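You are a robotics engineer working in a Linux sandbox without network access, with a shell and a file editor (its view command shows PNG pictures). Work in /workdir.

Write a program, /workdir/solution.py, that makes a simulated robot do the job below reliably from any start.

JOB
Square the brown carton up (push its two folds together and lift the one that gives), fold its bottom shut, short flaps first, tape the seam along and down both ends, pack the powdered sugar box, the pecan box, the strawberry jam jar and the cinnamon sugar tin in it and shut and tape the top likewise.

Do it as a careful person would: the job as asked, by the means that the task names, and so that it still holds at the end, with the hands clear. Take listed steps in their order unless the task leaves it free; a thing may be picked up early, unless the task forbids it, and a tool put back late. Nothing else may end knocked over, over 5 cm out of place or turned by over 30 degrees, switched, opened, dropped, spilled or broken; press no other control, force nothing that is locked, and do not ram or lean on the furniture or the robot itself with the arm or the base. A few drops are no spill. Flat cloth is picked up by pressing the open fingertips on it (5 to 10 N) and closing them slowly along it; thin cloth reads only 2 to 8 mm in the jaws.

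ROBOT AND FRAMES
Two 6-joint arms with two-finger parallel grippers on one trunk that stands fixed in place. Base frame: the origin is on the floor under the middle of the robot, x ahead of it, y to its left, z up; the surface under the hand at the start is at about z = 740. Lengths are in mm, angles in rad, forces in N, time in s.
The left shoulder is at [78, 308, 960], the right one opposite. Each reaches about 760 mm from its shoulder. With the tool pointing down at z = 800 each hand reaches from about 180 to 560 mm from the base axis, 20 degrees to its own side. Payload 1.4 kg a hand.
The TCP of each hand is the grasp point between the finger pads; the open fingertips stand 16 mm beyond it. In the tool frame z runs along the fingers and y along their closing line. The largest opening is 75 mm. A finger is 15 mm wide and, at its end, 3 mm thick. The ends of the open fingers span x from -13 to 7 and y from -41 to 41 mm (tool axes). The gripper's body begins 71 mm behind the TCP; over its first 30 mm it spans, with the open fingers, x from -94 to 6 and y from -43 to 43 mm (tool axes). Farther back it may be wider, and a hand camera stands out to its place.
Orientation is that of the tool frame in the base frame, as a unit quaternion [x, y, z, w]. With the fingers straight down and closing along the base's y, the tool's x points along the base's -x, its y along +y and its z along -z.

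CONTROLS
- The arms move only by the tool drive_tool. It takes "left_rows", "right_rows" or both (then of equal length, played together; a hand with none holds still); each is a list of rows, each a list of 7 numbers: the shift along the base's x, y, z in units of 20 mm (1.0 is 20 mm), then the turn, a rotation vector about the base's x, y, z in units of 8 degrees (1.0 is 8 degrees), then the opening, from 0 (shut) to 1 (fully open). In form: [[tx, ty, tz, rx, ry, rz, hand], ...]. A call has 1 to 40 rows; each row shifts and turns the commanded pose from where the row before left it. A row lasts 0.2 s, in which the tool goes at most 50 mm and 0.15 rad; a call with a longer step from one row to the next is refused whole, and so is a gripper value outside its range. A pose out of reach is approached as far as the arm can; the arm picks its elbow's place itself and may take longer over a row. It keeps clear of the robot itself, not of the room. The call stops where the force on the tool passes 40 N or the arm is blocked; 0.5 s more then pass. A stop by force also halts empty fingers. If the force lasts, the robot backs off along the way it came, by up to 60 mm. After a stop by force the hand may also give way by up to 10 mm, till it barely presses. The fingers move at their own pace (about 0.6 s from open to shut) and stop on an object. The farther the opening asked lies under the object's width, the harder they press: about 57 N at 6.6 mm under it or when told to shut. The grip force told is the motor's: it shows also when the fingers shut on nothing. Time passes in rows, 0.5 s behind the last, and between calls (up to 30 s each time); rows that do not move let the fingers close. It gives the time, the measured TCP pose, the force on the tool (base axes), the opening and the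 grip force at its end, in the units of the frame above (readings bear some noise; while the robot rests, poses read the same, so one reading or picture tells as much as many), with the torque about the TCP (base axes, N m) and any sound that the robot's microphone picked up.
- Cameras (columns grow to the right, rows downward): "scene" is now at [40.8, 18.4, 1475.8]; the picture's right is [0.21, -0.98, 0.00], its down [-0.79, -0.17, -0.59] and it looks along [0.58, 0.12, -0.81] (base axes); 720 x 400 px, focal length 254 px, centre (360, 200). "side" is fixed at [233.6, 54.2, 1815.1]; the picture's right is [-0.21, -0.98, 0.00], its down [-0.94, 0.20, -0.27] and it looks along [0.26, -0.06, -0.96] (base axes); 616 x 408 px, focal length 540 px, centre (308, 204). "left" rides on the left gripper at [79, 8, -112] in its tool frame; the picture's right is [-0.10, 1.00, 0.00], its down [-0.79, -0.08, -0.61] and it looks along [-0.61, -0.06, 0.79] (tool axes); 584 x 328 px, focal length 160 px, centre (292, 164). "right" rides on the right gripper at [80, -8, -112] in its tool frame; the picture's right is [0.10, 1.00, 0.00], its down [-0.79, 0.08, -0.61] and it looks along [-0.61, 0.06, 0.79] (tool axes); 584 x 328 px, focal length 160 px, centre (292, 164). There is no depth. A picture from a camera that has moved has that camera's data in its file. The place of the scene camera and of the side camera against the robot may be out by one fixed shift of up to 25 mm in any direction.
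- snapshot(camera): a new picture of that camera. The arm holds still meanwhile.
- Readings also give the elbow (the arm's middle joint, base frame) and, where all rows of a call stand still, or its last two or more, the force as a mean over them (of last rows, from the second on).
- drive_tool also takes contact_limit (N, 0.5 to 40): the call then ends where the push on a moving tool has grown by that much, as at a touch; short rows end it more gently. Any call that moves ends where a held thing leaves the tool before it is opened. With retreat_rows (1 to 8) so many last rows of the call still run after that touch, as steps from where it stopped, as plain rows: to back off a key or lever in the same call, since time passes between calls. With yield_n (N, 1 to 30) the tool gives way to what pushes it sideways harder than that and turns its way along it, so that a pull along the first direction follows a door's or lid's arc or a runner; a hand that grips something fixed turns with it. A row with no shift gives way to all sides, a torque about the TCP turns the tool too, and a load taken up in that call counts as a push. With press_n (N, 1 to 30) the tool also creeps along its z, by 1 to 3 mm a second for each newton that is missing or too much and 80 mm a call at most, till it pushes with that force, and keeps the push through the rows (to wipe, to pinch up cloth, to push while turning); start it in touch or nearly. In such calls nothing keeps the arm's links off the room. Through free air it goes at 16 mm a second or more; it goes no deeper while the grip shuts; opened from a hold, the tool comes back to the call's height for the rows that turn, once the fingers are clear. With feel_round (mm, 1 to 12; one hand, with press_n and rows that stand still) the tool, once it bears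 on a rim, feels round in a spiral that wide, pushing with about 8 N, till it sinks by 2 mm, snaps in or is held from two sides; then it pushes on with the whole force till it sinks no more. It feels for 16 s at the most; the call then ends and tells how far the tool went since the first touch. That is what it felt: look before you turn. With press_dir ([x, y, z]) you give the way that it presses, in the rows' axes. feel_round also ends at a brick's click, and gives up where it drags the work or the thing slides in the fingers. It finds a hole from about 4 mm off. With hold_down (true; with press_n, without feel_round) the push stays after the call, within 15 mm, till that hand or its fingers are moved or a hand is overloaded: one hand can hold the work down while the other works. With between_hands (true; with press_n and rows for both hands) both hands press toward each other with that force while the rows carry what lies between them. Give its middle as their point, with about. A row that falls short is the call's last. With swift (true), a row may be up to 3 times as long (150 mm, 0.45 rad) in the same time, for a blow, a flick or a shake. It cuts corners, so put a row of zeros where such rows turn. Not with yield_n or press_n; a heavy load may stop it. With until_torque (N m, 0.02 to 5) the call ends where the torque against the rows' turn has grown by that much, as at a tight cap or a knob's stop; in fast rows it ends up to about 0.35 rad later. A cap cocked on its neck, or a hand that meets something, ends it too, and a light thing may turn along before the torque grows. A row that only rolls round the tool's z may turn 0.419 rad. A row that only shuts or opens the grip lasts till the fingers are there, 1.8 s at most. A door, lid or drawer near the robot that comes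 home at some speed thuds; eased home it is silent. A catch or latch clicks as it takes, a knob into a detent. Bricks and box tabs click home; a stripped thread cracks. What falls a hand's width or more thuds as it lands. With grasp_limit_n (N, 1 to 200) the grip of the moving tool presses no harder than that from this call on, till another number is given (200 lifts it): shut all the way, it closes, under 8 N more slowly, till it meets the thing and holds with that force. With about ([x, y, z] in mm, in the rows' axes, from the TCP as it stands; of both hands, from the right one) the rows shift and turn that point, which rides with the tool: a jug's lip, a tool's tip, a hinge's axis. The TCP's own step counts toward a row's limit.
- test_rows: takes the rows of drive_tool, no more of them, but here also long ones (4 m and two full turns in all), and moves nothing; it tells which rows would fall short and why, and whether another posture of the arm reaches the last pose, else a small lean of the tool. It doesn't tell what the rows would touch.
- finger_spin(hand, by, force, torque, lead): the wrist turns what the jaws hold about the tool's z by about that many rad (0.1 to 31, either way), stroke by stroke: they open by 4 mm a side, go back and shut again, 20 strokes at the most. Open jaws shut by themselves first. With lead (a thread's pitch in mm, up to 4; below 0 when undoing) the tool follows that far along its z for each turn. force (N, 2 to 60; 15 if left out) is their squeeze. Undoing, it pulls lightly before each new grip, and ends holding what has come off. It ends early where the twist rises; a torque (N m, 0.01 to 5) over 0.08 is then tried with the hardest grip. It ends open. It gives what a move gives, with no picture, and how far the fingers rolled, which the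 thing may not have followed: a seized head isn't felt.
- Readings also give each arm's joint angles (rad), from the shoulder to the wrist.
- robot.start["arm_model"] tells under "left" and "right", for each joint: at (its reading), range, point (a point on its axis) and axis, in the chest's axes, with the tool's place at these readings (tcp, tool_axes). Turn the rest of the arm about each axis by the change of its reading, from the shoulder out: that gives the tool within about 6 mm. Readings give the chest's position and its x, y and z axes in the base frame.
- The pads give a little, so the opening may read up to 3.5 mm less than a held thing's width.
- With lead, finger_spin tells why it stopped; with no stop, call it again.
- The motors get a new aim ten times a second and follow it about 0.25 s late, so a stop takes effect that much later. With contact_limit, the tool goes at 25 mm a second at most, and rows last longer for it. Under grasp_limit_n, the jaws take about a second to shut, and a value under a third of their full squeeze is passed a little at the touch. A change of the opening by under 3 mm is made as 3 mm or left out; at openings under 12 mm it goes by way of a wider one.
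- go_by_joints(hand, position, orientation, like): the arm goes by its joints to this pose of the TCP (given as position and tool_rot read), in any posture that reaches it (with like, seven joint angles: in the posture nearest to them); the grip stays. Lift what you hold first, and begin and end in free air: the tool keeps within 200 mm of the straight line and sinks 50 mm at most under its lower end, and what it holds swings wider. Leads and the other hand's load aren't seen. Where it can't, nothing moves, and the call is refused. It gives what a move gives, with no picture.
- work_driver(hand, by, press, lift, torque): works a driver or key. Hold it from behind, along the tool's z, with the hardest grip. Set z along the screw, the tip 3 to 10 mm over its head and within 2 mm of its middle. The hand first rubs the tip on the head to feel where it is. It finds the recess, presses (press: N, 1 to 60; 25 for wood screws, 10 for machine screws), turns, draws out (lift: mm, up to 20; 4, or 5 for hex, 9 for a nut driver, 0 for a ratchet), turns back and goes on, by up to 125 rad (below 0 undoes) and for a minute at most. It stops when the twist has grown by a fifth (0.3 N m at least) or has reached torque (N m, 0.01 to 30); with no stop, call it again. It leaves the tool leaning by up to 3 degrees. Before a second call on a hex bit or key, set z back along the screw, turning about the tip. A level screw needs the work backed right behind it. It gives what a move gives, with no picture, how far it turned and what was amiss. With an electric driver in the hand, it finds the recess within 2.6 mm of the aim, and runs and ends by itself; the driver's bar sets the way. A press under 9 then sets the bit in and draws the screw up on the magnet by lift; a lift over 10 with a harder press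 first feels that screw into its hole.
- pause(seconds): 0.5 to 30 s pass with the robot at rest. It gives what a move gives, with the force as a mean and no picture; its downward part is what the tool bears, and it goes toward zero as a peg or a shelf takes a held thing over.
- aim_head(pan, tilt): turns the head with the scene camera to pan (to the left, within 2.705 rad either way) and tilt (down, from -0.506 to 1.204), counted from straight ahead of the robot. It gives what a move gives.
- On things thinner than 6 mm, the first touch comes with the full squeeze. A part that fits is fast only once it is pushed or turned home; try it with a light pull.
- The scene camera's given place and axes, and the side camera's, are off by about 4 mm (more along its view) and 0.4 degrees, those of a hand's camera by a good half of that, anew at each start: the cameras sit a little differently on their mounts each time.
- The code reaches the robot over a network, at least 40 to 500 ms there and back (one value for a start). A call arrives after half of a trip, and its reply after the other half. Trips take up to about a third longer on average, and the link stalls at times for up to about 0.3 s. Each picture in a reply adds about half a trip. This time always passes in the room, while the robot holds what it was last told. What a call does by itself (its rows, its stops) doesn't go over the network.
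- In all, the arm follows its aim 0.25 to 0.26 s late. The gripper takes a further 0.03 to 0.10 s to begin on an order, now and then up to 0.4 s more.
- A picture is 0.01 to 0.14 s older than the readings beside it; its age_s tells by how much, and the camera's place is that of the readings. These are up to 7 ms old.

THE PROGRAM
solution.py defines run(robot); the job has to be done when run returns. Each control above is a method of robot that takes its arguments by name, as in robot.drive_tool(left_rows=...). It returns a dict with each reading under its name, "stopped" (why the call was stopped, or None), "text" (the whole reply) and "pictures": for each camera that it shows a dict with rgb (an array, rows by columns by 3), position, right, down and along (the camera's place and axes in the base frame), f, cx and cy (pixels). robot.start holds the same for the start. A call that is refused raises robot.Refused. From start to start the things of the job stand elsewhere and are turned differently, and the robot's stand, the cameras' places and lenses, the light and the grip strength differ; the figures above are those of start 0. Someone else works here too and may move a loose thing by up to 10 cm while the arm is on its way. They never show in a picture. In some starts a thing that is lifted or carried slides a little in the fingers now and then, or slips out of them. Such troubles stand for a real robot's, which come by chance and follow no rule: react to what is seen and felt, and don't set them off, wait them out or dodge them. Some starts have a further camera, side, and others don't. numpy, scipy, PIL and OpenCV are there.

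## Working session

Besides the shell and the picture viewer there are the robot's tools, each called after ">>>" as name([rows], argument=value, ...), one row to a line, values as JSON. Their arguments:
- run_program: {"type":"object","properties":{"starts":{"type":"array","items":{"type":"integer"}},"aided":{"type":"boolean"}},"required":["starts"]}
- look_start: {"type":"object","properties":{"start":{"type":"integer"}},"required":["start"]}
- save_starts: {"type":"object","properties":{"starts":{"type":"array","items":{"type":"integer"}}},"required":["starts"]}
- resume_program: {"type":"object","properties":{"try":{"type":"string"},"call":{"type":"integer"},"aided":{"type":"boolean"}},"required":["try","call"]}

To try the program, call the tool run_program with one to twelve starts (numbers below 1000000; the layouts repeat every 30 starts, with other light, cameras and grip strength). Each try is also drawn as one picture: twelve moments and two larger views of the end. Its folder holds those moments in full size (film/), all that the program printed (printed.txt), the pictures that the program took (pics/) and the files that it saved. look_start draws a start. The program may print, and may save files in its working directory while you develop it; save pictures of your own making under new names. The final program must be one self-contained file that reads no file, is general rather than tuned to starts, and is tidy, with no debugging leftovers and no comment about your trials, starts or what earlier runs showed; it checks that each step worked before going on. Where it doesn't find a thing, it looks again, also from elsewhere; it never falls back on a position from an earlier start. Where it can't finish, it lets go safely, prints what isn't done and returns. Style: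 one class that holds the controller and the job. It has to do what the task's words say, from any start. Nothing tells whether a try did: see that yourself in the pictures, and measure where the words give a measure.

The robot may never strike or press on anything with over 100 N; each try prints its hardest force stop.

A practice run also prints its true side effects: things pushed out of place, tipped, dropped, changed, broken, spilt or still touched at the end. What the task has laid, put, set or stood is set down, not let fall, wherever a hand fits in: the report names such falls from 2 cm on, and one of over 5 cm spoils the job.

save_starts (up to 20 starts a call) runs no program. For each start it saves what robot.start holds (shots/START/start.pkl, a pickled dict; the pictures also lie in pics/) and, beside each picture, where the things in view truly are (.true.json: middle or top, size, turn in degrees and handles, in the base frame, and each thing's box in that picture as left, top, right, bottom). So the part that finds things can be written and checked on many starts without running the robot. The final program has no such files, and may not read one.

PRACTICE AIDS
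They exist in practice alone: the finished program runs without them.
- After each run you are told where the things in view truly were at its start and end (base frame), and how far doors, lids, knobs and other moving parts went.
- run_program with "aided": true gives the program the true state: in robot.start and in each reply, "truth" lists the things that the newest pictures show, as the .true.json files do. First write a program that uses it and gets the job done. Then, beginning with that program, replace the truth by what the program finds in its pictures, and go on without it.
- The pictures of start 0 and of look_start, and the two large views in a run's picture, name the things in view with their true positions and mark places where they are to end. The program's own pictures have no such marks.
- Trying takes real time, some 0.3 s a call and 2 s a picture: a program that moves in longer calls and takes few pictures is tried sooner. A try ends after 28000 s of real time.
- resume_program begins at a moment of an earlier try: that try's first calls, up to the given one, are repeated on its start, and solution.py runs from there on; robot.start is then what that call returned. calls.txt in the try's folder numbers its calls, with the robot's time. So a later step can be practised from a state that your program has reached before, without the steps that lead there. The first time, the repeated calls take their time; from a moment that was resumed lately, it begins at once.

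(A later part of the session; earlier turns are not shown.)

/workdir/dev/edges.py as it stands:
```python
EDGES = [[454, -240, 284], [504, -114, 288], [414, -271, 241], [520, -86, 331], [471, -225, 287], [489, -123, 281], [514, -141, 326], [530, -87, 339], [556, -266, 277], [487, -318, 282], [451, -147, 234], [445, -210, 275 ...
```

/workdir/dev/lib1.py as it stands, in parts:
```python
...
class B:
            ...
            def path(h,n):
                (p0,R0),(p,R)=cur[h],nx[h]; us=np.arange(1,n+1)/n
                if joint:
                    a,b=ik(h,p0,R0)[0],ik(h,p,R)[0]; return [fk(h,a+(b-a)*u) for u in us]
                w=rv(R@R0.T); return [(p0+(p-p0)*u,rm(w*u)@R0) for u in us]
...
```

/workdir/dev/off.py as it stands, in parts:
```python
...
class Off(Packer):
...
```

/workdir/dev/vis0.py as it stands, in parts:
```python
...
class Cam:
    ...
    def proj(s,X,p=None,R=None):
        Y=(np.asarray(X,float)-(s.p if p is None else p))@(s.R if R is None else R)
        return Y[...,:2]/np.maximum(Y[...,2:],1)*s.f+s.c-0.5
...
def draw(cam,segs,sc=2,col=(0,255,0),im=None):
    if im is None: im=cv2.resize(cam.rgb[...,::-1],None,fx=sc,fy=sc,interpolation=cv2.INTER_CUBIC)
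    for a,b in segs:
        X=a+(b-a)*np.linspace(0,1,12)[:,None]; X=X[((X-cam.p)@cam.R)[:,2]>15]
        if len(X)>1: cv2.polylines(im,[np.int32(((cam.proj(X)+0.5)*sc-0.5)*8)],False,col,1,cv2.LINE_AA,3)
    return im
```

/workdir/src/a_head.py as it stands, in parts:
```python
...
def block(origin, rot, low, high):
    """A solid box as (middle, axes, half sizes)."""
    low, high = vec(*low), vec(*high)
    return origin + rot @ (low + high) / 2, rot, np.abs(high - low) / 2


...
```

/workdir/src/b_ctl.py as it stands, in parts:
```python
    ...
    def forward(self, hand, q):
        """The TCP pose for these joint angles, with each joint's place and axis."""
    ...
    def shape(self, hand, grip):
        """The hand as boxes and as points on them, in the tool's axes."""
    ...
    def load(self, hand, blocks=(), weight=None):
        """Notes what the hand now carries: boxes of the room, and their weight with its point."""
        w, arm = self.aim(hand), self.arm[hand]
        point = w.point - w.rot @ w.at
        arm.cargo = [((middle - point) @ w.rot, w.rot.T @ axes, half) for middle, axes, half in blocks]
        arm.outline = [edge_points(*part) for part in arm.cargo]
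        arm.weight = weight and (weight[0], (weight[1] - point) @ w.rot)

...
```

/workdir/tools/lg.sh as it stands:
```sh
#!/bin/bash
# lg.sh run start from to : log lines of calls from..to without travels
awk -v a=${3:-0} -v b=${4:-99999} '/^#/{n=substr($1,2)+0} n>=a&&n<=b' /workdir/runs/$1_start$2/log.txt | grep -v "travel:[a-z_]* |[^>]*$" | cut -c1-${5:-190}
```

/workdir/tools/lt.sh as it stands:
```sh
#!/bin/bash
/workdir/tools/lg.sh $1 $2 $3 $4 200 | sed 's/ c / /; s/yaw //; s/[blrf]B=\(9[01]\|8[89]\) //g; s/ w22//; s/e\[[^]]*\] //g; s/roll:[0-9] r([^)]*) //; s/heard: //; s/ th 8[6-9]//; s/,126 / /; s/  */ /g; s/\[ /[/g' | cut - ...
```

```bash
cd /workdir; tools/lt.sh 087 0 128 500 | sed 's/ rB=90//; s/F\[[^]]*\] //g' | grep -v choose_take | head -100
```

```text
#270 between:1 l(-131,-21,83) w0 r(129,-24,82) w75 | 438,-219 -51
#275 between:1 l(-105,-22,83) w0 r(104,-23,84) w75 | 438,-219 -51
#276 take_ends:7 l(-103,-22,86) w0 r(99,-24,84) w74 | 438,-219,127 -50
#277 between:1 l(-107,-67,153) w0 r(98,-71,157) w74 | 393,-257,99 -56 th 95 up [-4, 87, 50]
#278 between:1 l(-102,-67,140) w0 r(102,-67,136) w74 | 395,-258,84 -54 th 93 up [0, 87, 49]
#279 between:1 l(-104,-39,132) w0 r(100,-42,128) w74 | 404,-248,75 -56 th 93 up [-1, 97, 26]
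#280 between:1 l(-103,-10,121) w0 r(100,-14,116) w74 | 420,-234,66 -56 th 93 up [-2, 99, 10]
#281 between:1 l(-103,21,102) w0 r(100,19,104) w74 | 437,-219,58 -54 th 93
#282 leave_ends:1 l(-107,24,98) w0 r(108,21,103) w75 | 437,-220,58 -54 th 93
#283 between:1 l(-142,-38,129) w0 r(138,-40,129) w75 | 437,-220,58 -54 th 93
== 8 pack the things (call 286)
#289 between:1 l(-133,-1,77) w0 r(129,-2,76) w75 | 437,-220,58 -54 th 93
#296 between:1 l(-107,-1,78) w0 r(103,-2,77) w75 | 437,-219,58 -54 th 93
#297 take_ends:7 l(-104,-1,82) w0 r(98,-3,78) w74 | 441,-215,58 -57 th 93
#298 between:1 l(-103,0,83) w0 r(100,-1,78) w74 | 440,-220,58 -64 th 93
#299 leave_ends:1 l(-106,2,78) w0 r(104,-2,78) w75 | 440,-220,58 -64 th 93
#300 between:1 l(-141,-39,132) w0 r(138,-42,127) w75 | 440,-220,58 -64 th 93
 choose_fetch 9 None
#304 travel:pick sugar[-295 290 22] h4,36 | 440,-220,58 -65 th 93 lB=90
 at [575. 171. 744.]
 choose_fetch 9 None
#307 pick:6 l(-295,289,52) w72 sugar[-295 290 22] h4,36 | 440,-220,58 -65 th 93 lB=90
#308 pick:7 l(-294,290,29) w72 sugar[-295 290 22] h4,36 | 440,-220,58 -65 th 93 lB=90
#309 pick:9 l(-295,289,28) w50 sugar[-295 293 22] h4,36 | 440,-220,58 -65 th 93 lB=90
#310 pick:13 l(-295,290,89) w50 sugar[-295 293 81] h63,36 | 440,-220,58 -65 th 93 lB=90
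 width 49.6 [50. 80. 36.]
#311 travel:relay sugar[-326 46 65] h46,38 | 440,-220,58 -64 th 93
#312 relay:7 l(-324,44,36) w50 sugar[-326 47 28] h9,38 | 440,-220,58 -64 th 93
#313 relay:9 l(-321,45,25) w49 sugar[-323 49 18] h0,36 | 440,-220,58 -64 th 93
#314 relay:11 l(-326,43,18) w72 sugar[-323 49 18] h0,36 | 440,-220,58 -64 th 93
#315 relay:12 l(-327,43,83) w72 sugar[-323 49 18] h0,36 | 440,-220,58 -64 th 93
#316 travel:park sugar[-323 49 18] h0,36 | 440,-220,58 -64 th 93 lB=90
#317 travel:pick sugar[-323 49 18] h0,36 | 440,-220,58 -65 th 93
 at [339. 90. 740.]
#320 pick:6 r(-324,51,53) w72 sugar[-297 35 18] h0,36 | 440,-220,58 -65 th 93
#321 pick:6 r(-323,48,47) w72 sugar[-297 35 18] h0,36 | 440,-220,58 -65 th 93
#322 pick:7 r(-324,48,39) w72 sugar[-297 35 18] h0,36 | 440,-220,58 -65 th 93
#326 pick:9 r(-333,45,37) w45 sugar[-302 39 18] h0,36 | 440,-220,58 -65 th 93
#327 pick:13 r(-327,48,83) w17 sugar[-302 39 18] h0,36 | 440,-220,58 -65 th 93
 width 17.4 [50. 80. 36.]
#328 travel:pack_thing sugar[-302 39 18] h0,36 | 440,-220,58 -64 th 93
#332 pack_thing:8 r(-54,12,104) w0 sugar[-302 39 18] h0,36 | 440,-220,58 -64 th 93
#333 pack_thing:10 r(-45,53,57) w0 sugar[-302 39 18] h0,36 | 443,-220,63 -64 th 93 up [2, 100, -5] >>the right forearm
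#334 pack_thing:12 r(-45,53,56) w61 sugar[-302 39 18] h0,36 | 468,-193,63 -80 th 93 up [0, 100, -8] bT=8 >>the right fo
#335 pack_thing:13 r(-54,-1,217) w61 sugar[-302 39 18] h0,36 | 449,-198,58 -80 th 93 >>the right forearm leant on somethi
 choose_fetch 10 None
#338 travel:pick pecan[-311 95 20] h4,32 | 449,-198,58 -80 th 93
 at [491. 125. 744.]
 choose_fetch 10 None
#343 pick:6 l(-313,94,49) w72 pecan[-311 95 20] h4,32 | 449,-198,58 -80 th 93
#344 pick:7 l(-312,95,24) w72 pecan[-311 95 20] h4,32 | 449,-198,58 -80 th 93
#348 pick:9 l(-304,99,27) w47 pecan[-313 101 20] h4,32 | 449,-198,58 -80 th 93
#349 pick:13 l(-311,92,84) w47 pecan[-318 93 74] h57,35 | 449,-198,58 -80 th 93
 width 47.0 [48. 76. 32.]
#350 travel:relay pecan[-307 -67 64] h46,36 | 449,-198,58 -80 th 93
#351 relay:7 l(-302,-64,55) w47 pecan[-308 -68 51] h35,32 | 449,-198,58 -80 th 93
#355 relay:9 l(-303,-63,32) w47 pecan[-309 -68 51] h35,32 | 449,-198,58 -80 th 93
#356 relay:11 l(-309,-62,33) w70 pecan[-305 -68 51] h35,32 | 449,-198,58 -80 th 93
#357 relay:12 l(-308,-60,79) w70 pecan[-305 -68 52] h36,32 | 449,-198,58 -80 th 93
#358 travel:park pecan[-305 -68 52] h36,32 | 449,-198,58 -80 th 93
#359 travel:pick pecan[-305 -68 52] h36,32 | 449,-198,58 -81 th 93
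 at [339. 90. 740.]
#364 pick:6 r(-304,-70,79) w70 pecan[-304 -68 52] h36,32 | 449,-198,58 -80 th 93
#365 pick:7 r(-306,-69,54) w70 pecan[-304 -68 52] h36,32 | 449,-198,58 -80 th 93
#366 pick:9 r(-306,-69,54) w47 pecan[-298 -70 52] h36,32 | 449,-198,58 -80 th 93
#367 pick:13 r(-305,-67,117) w47 pecan[-299 -69 113] h97,33 | 449,-198,58 -80 th 93
 width 47.3 [48. 76. 32.]
#368 travel:pack_thing pecan[-94 -32 256] h218,76 | 449,-198,58 -80 th 93
#369 travel:pack_thing pecan[-48 -2 225] h205,39 | 449,-198,58 -80 th 93
#375 pack_thing:8 r(-54,-14,98) w47 pecan[-46 -13 102] h83,38 | 449,-198,58 -80 th 93
#376 pack_thing:10 r(-53,12,61) w47 pecan[-44 14 68] h51,33 | 456,-197,64 -80 th 93 up [0, 99, -11] >>the right forearm 
#377 pack_thing:12 r(-52,13,61) w59 pecan[-43 17 29] h10,38 | 456,-197,64 -80 th 93 up [0, 99, -10] >>the right forearm 
#378 pack_thing:13 r(-52,0,212) w59 pecan[-43 15 23] h7,33 | 450,-198,58 -80 th 93 >>the right forearm leant on something
 choose_fetch 7 None
#381 travel:pick jar[-249 218 26] h4,44 | 450,-198,58 -80 th 93
 at [622. 85. 744.]
 choose_fetch 7 None
#386 pick:6 l(-249,217,61) w70 jar[-249 218 26] h4,44 | 450,-198,58 -80 th 93
#387 pick:7 l(-249,217,37) w70 jar[-249 218 26] h4,44 | 450,-198,58 -80 th 93
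#390 pick:9 l(-248,217,34) w48 jar[-253 218 26] h4,44 | 450,-198,58 -80 th 93
#391 pick:13 l(-250,216,94) w48 jar[-254 217 83] h61,44 | 450,-198,58 -80 th 93
 width 48.1 [50. 50. 44.]
#392 travel:relay jar[-310 -60 73] h51,44 | 450,-198,58 -80 th 93
#393 relay:7 l(-287,-46,64) w48 jar[-293 -45 58] h35,45 | 450,-198,58 -80 th 93
#396 settle:relay l(-286,-47,59) w48 jar[-290 -43 57] h35,44 | 450,-198,58 -80 th 93 >>left hand out of reach, approac
#397 relay:9 l(-285,-44,56) w48 jar[-289 -40 58] h34,47 | 450,-198,58 -80 th 93 >>left hand out of reach, approached as
#398 relay:11 l(-293,-49,45) w69 r(-52,-2,212) w59 jar[-289 -41 58] h36,44 | 450,-198,58 -80 th 93 >>stopped i
#399 relay:12 l(-303,-64,88) w72 jar[-288 -41 58] h36,44 | 450,-198,58 -80 th 93
#400 travel:park jar[-288 -41 58] h36,44 | 450,-198,58 -80 th 93
#401 travel:pick jar[-288 -41 58] h36,44 | 450,-198,58 -80 th 93
 at [339. 90. 740.]
#405 pick:6 r(-287,-42,93) w72 jar[-288 -41 58] h36,44 | 450,-198,58 -80 th 93
#406 pick:7 r(-288,-41,69) w72 jar[-288 -41 58] h36,44 | 450,-198,58 -80 th 93
#407 pick:9 r(-287,-42,66) w48 jar[-285 -44 58] h36,44 | 450,-198,58 -80 th 93
#408 pick:13 r(-287,-39,128) w48 jar[-286 -43 117] h95,44 | 450,-198,58 -80 th 93
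 width 48.4 [50. 50. 44.]
#409 travel:pack_thing jar[48 -0 229] h201,56 | 450,-198,58 -80 th 93
#413 pack_thing:8 r(53,12,111) w48 jar[47 13 107] h83,49 | 450,-198,58 -80 th 93
#414 pack_thing:10 r(51,40,59) w48 jar[45 41 55] h27,56 | 453,-198,59 -79 th 93 up [0, 100, -3]
#415 pack_thing:12 r(51,40,59) w61 jar[45 56 29] h7,45 | 462,-199,58 -77 th 93 bT=3 >>the right forearm leant on somethi
```

```bash
cd /workdir
cat dev/vis0.py | head -40; python3 - <<'E'
import pickle
S=pickle.load(open('/workdir/runs/087_start0/shots.pkl','rb'))
print([(s['n'],s['cam'][0]) for s in S]); print(S[0].keys(), S[0]['pic'])
E
ls runs/087_start0/pics | grep png | tr '\n' ' '; ls runs/087_start0/film; grep -n snapshot runs/087_start0/calls.txt | tail -3
```

```text
import cv2
from scipy.ndimage import map_coordinates
from scipy.optimize import least_squares
class Cam:
    def __init__(s,d):
        s.p=np.array(d['position'],float); R=np.c_[d['right'],d['down'],d['along']]; u,_,vt=np.linalg.svd(R); s.R=u@vt
        s.f=d['f']; s.c=V(d['cx'],d['cy']); s.rgb=d['rgb']
    def proj(s,X,p=None,R=None):
        Y=(np.asarray(X,float)-(s.p if p is None else p))@(s.R if R is None else R)
        return Y[...,:2]/np.maximum(Y[...,2:],1)*s.f+s.c-0.5
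    def ray(s,uv):
        uv=(np.asarray(uv,float)+0.5-s.c)/s.f; return np.concatenate([uv,np.ones_like(uv[...,:1])],-1)@s.R.T
    def onz(s,uv,z):
        d=s.ray(uv); return s.p+d*((z-s.p[2])/d[...,2:])
def loadcam(f):
    d=json.load(open(f[:-4]+'.json')); d['rgb']=cv2.imread(f)[...,::-1].copy(); return Cam(d)
def flat_segs():
    S=[]
    def line(*p): S.extend(zip(p,p[1:]))
    for g in (1,-1):
        line((-100,g*127.2,3.8),(40,g*127.2,3.8))
        line((40,g*127.2,12.5),(240,g*127.2,12.5),(240,g*55.6,12.5),(40,g*55.6,12.5),(40,g*127.2,12.5))
        line((-100,g*51.8,7.6),(40,g*51.8,12.5))
        line((-100,g*127.2,3.8),(-100,0,3.8)); line((240,g*55.6,12.5),(240,0,12.5))
    return np.array(S,float)
def draw(cam,segs,sc=2,col=(0,255,0),im=None):
    if im is None: im=cv2.resize(cam.rgb[...,::-1],None,fx=sc,fy=sc,interpolation=cv2.INTER_CUBIC)
    for a,b in segs:
        X=a+(b-a)*np.linspace(0,1,12)[:,None]; X=X[((X-cam.p)@cam.R)[:,2]>15]
        if len(X)>1: cv2.polylines(im,[np.int32(((cam.proj(X)+0.5)*sc-0.5)*8)],False,col,1,cv2.LINE_AA,3)
    return im
[(272, 'l'), (273, 'r'), (274, 's'), (286, 's'), (293, 'l'), (294, 'r'), (295, 's'), (303, 's'), (306, 'l'), (319, 'r'), (330, 'r'), (331, 's'), (336, 'r'), (337, 's'), (342, 'l'), (363, 'r'), (373, 'r'), (374, 's'), (379, 'r'), (380, 's'), (385, 'l'), (404, 'r'), (411, 'r'), (412, 's'), (417, 'r'), (418, 's'), (421, 'l'), (438, 'r'), (449, 'r'), (450, 's'), (455, 'r'), (456, 's')]
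dict_keys(['n', 'cam', 'who', 'step', 'truth', 'pic', 'carton', 'q', 'arm', 'read', 'w', 'head']) {'position': array([328.4,  -6. , 913.1]), 'right': array([ 0.2396, -0.543 ,  0.8048]), 'down': array([-0.9705, -0.158 ,  0.1823]), 'along': array([ 0.0282, -0.8248, -0.5648]), 'f': 160.3, 'cx': 292.0, 'cy': 164.0, 'age_s': 0.026}
312_scene.png 317_left.png 318_right.png 319_scene.png 332_scene.png 339_left.png 340_right.png 341_scene.png 349_scene.png 352_left.png 366_right.png 377_right.png 378_scene.png 383_right.png 384_scene.png 389_left.png 411_right.png 421_right.png 422_scene.png 427_right.png 428_scene.png 433_left.png 453_right.png 460_right.png 461_scene.png 466_right.png 467_scene.png 470_left.png 487_right.png 499_right.png 500_scene.png 505_right.png 506_scene.png 00_511s.png
01_526s.png
02_554s.png
03_573s.png
04_626s.png
05_672s.png
06_709s.png
07_762s.png
08_823s.png
09_887s.png
10_898s.png
11_915s.png
450:450 897.8 s snapshot
455:455 914.5 s snapshot
456:456 914.6 s snapshot
```

```bash
cd /workdir; cat > dev/ds.py <<'E'
"""picture datasets: shots(run) -> list of dicts with rgb"""
import pickle,glob,json,cv2,numpy as np,os
def shots(run,load=True):
    d=f'/workdir/runs/{run}'; S=pickle.load(open(d+'/shots.pkl','rb'))
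    fs=sorted((f for f in glob.glob(d+'/pics/*.png') if not os.path.basename(f).startswith('000_')),key=lambda f:int(os.path.basename(f).split('_')[0]))
    fs=fs[len(fs)-len(S):]
    for s,f in zip(S,fs):
        assert s['cam'] in f,(s['cam'],f); s['file']=f; s['run']=run
        if load: s['pic']['rgb']=cv2.imread(f)[...,::-1].copy()
    return S
E
cat > /tmp/a.py <<'E'
exec(open('/workdir/dev/off.py').read()); V=vec
exec(open('/workdir/dev/vis0.py').read()); import ds
from PIL import Image
P=Off(0); ims=[]
def boxsegs(m,A,h):
    C=np.array(list(product((-1,1),repeat=3)))
    return [(m+A@(a*h),m+A@(b*h)) for a in C for b in C if (a!=b).sum()==1 and (a<b).any()]
S=ds.shots('087_start0')+ds.shots('085_start0')
for n,run,hand in ((331,'087','right'),(412,'087','right'),(274,'087','right'),(274,'087','left'),(196,'085','left'),(286,'087','right')):
    s=[s for s in S if s['n']==n and s['run'].startswith(run)][0]; c=Cam(s['pic']); q=s['q'][hand]; p,R,pl,ax=P.forward(hand,q)
    segs=[x for part in P.shape(hand,s['w'][hand])[0][:4] for x in boxsegs(*block(p,R,*part))]
    im=draw(c,segs,3); im=draw(c,[(pl[2],pl[3]),(pl[3],pl[4]),(pl[3]-ax[3]*50,pl[3]+ax[3]*50)],3,(255,0,0),im); im=draw(c,[(pl[4]+ax[4]*k,pl[4]+ax[4]*(k+15)) for k in (-50,-25,0,25,50,75,100)],3,(0,0,255),im)
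    u,v=(c.proj((pl[4]*2+p)/3)*3).astype(int); im=np.pad(im,((300,300),(300,300),(0,0))); ims.append(im[v+300-230:v+300+230,u+300-250:u+300+250])
cv2.imwrite('/workdir/view/a.png',np.vstack([np.hstack(ims[:3]),np.hstack(ims[3:])]))
E
python3 /tmp/a.py
```

```text
(no output)
```

View /workdir/view/a.png

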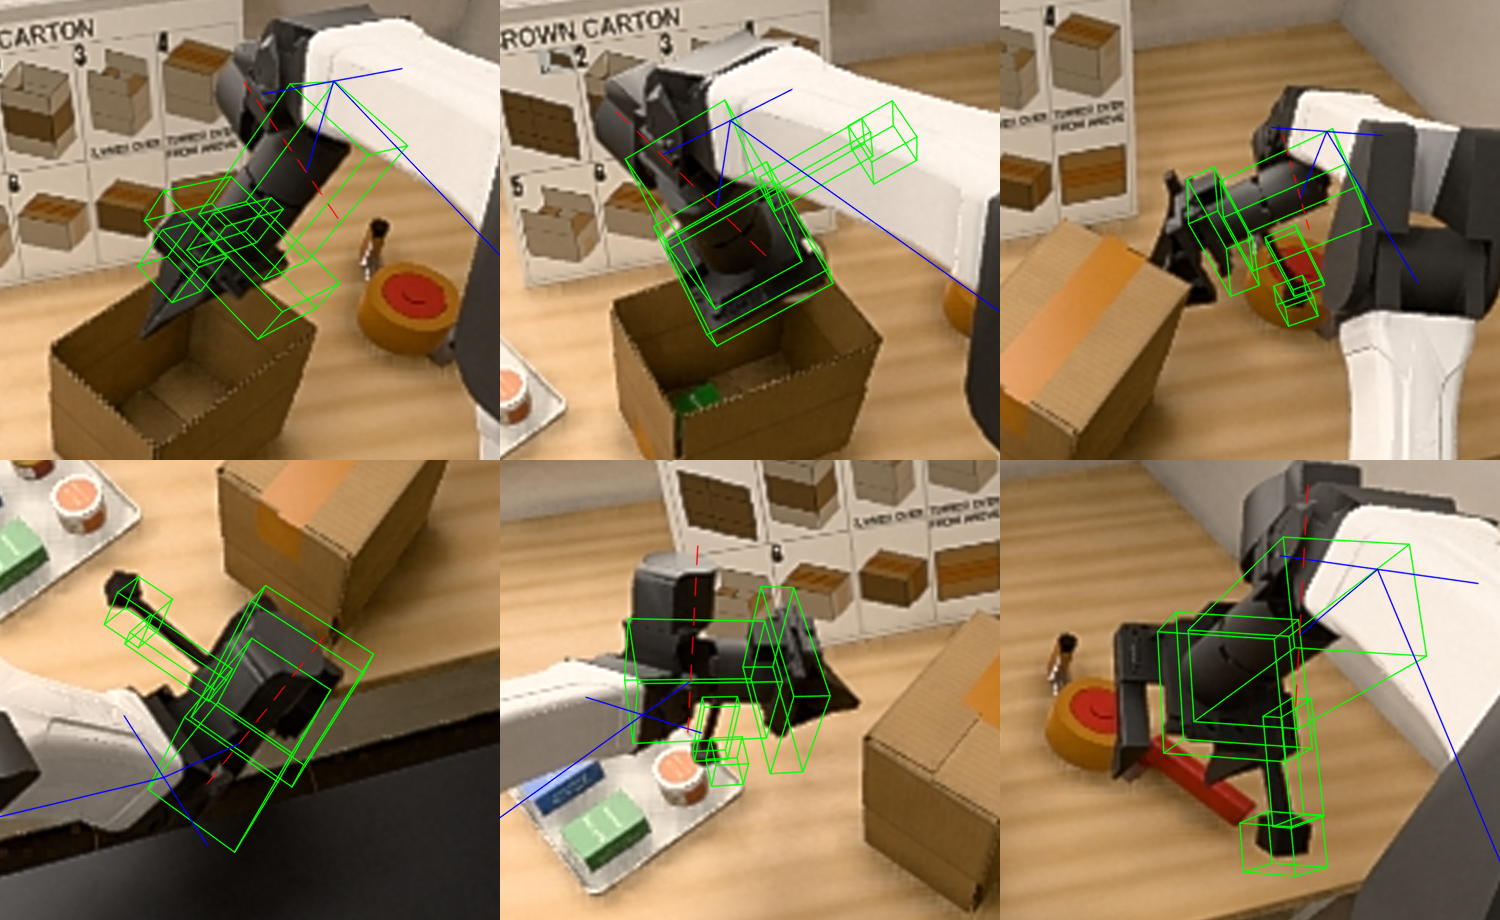

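```bash
cd /workdir; wc -l src/*.py dev/*.py tools/*
```

```text
   142 src/a_head.py
   335 src/b_ctl.py
   281 src/d_open.py
   110 src/e_flaps.py
   101 src/f_tape.py
    89 src/g_flip.py
   109 src/h_pack.py
    40 src/z_main.py
   137 dev/aid.py
    13 dev/an1.py
    26 dev/an10.py
    20 dev/an11.py
    28 dev/an12.py
    22 dev/an2.py
    18 dev/an3.py
    11 dev/an4.py
    23 dev/an5.py
    16 dev/an6.py
     6 dev/an7.py
    16 dev/an8.py
    19 dev/an9.py
    10 dev/ds.py
     0 dev/e0.py
    23 dev/e1.py
    20 dev/e10.py
    23 dev/e11.py
    21 dev/e12.py
     5 dev/e13.py
    19 dev/e14.py
    22 dev/e15.py
    24 dev/e16.py
    34 dev/e17.py
    13 dev/e18.py
     9 dev/e19.py
    20 dev/e2.py
     3 dev/e20.py
    19 dev/e21.py
    16 dev/e22.py
    13 dev/e23.py
    16 dev/e24.py
    16 dev/e25.py
     7 dev/e26.py
    12 dev/e27.py
     3 dev/e28.py
    14 dev/e29.py
    20 dev/e3.py
    13 dev/e30.py
    34 dev/e4.py
    24 dev/e5.py
    23 dev/e6.py
    17 dev/e7.py
    22 dev/e8.py
    18 dev/e9.py
     1 dev/edges.py
    76 dev/fl.py
    15 dev/flip.py
    48 dev/geo.py
    41 dev/gun.py
    18 dev/lay.py
    24 dev/lays.py
    93 dev/lib0.py
   190 dev/lib1.py
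    46 dev/off.py
     5 dev/s1.py
     4 dev/s2.py
    18 dev/s3.py
    22 dev/s4.py
     8 dev/s5.py
    19 dev/s6.py
   109 dev/tru.py
    31 dev/vis0.py
    32 dev/x1.py
    32 dev/x2.py
    24 dev/x3.py
    48 dev/x4.py
    11 tools/crop.py
    27 tools/dry.py
    27 tools/kin.py
    16 tools/last.py
     3 tools/lg.sh
     2 tools/lt.sh
     2 tools/mk.sh
     3 tools/mk2.sh
     4 tools/res.py
    14 tools/sheet.py
    14 tools/v.py
  3122 total
```

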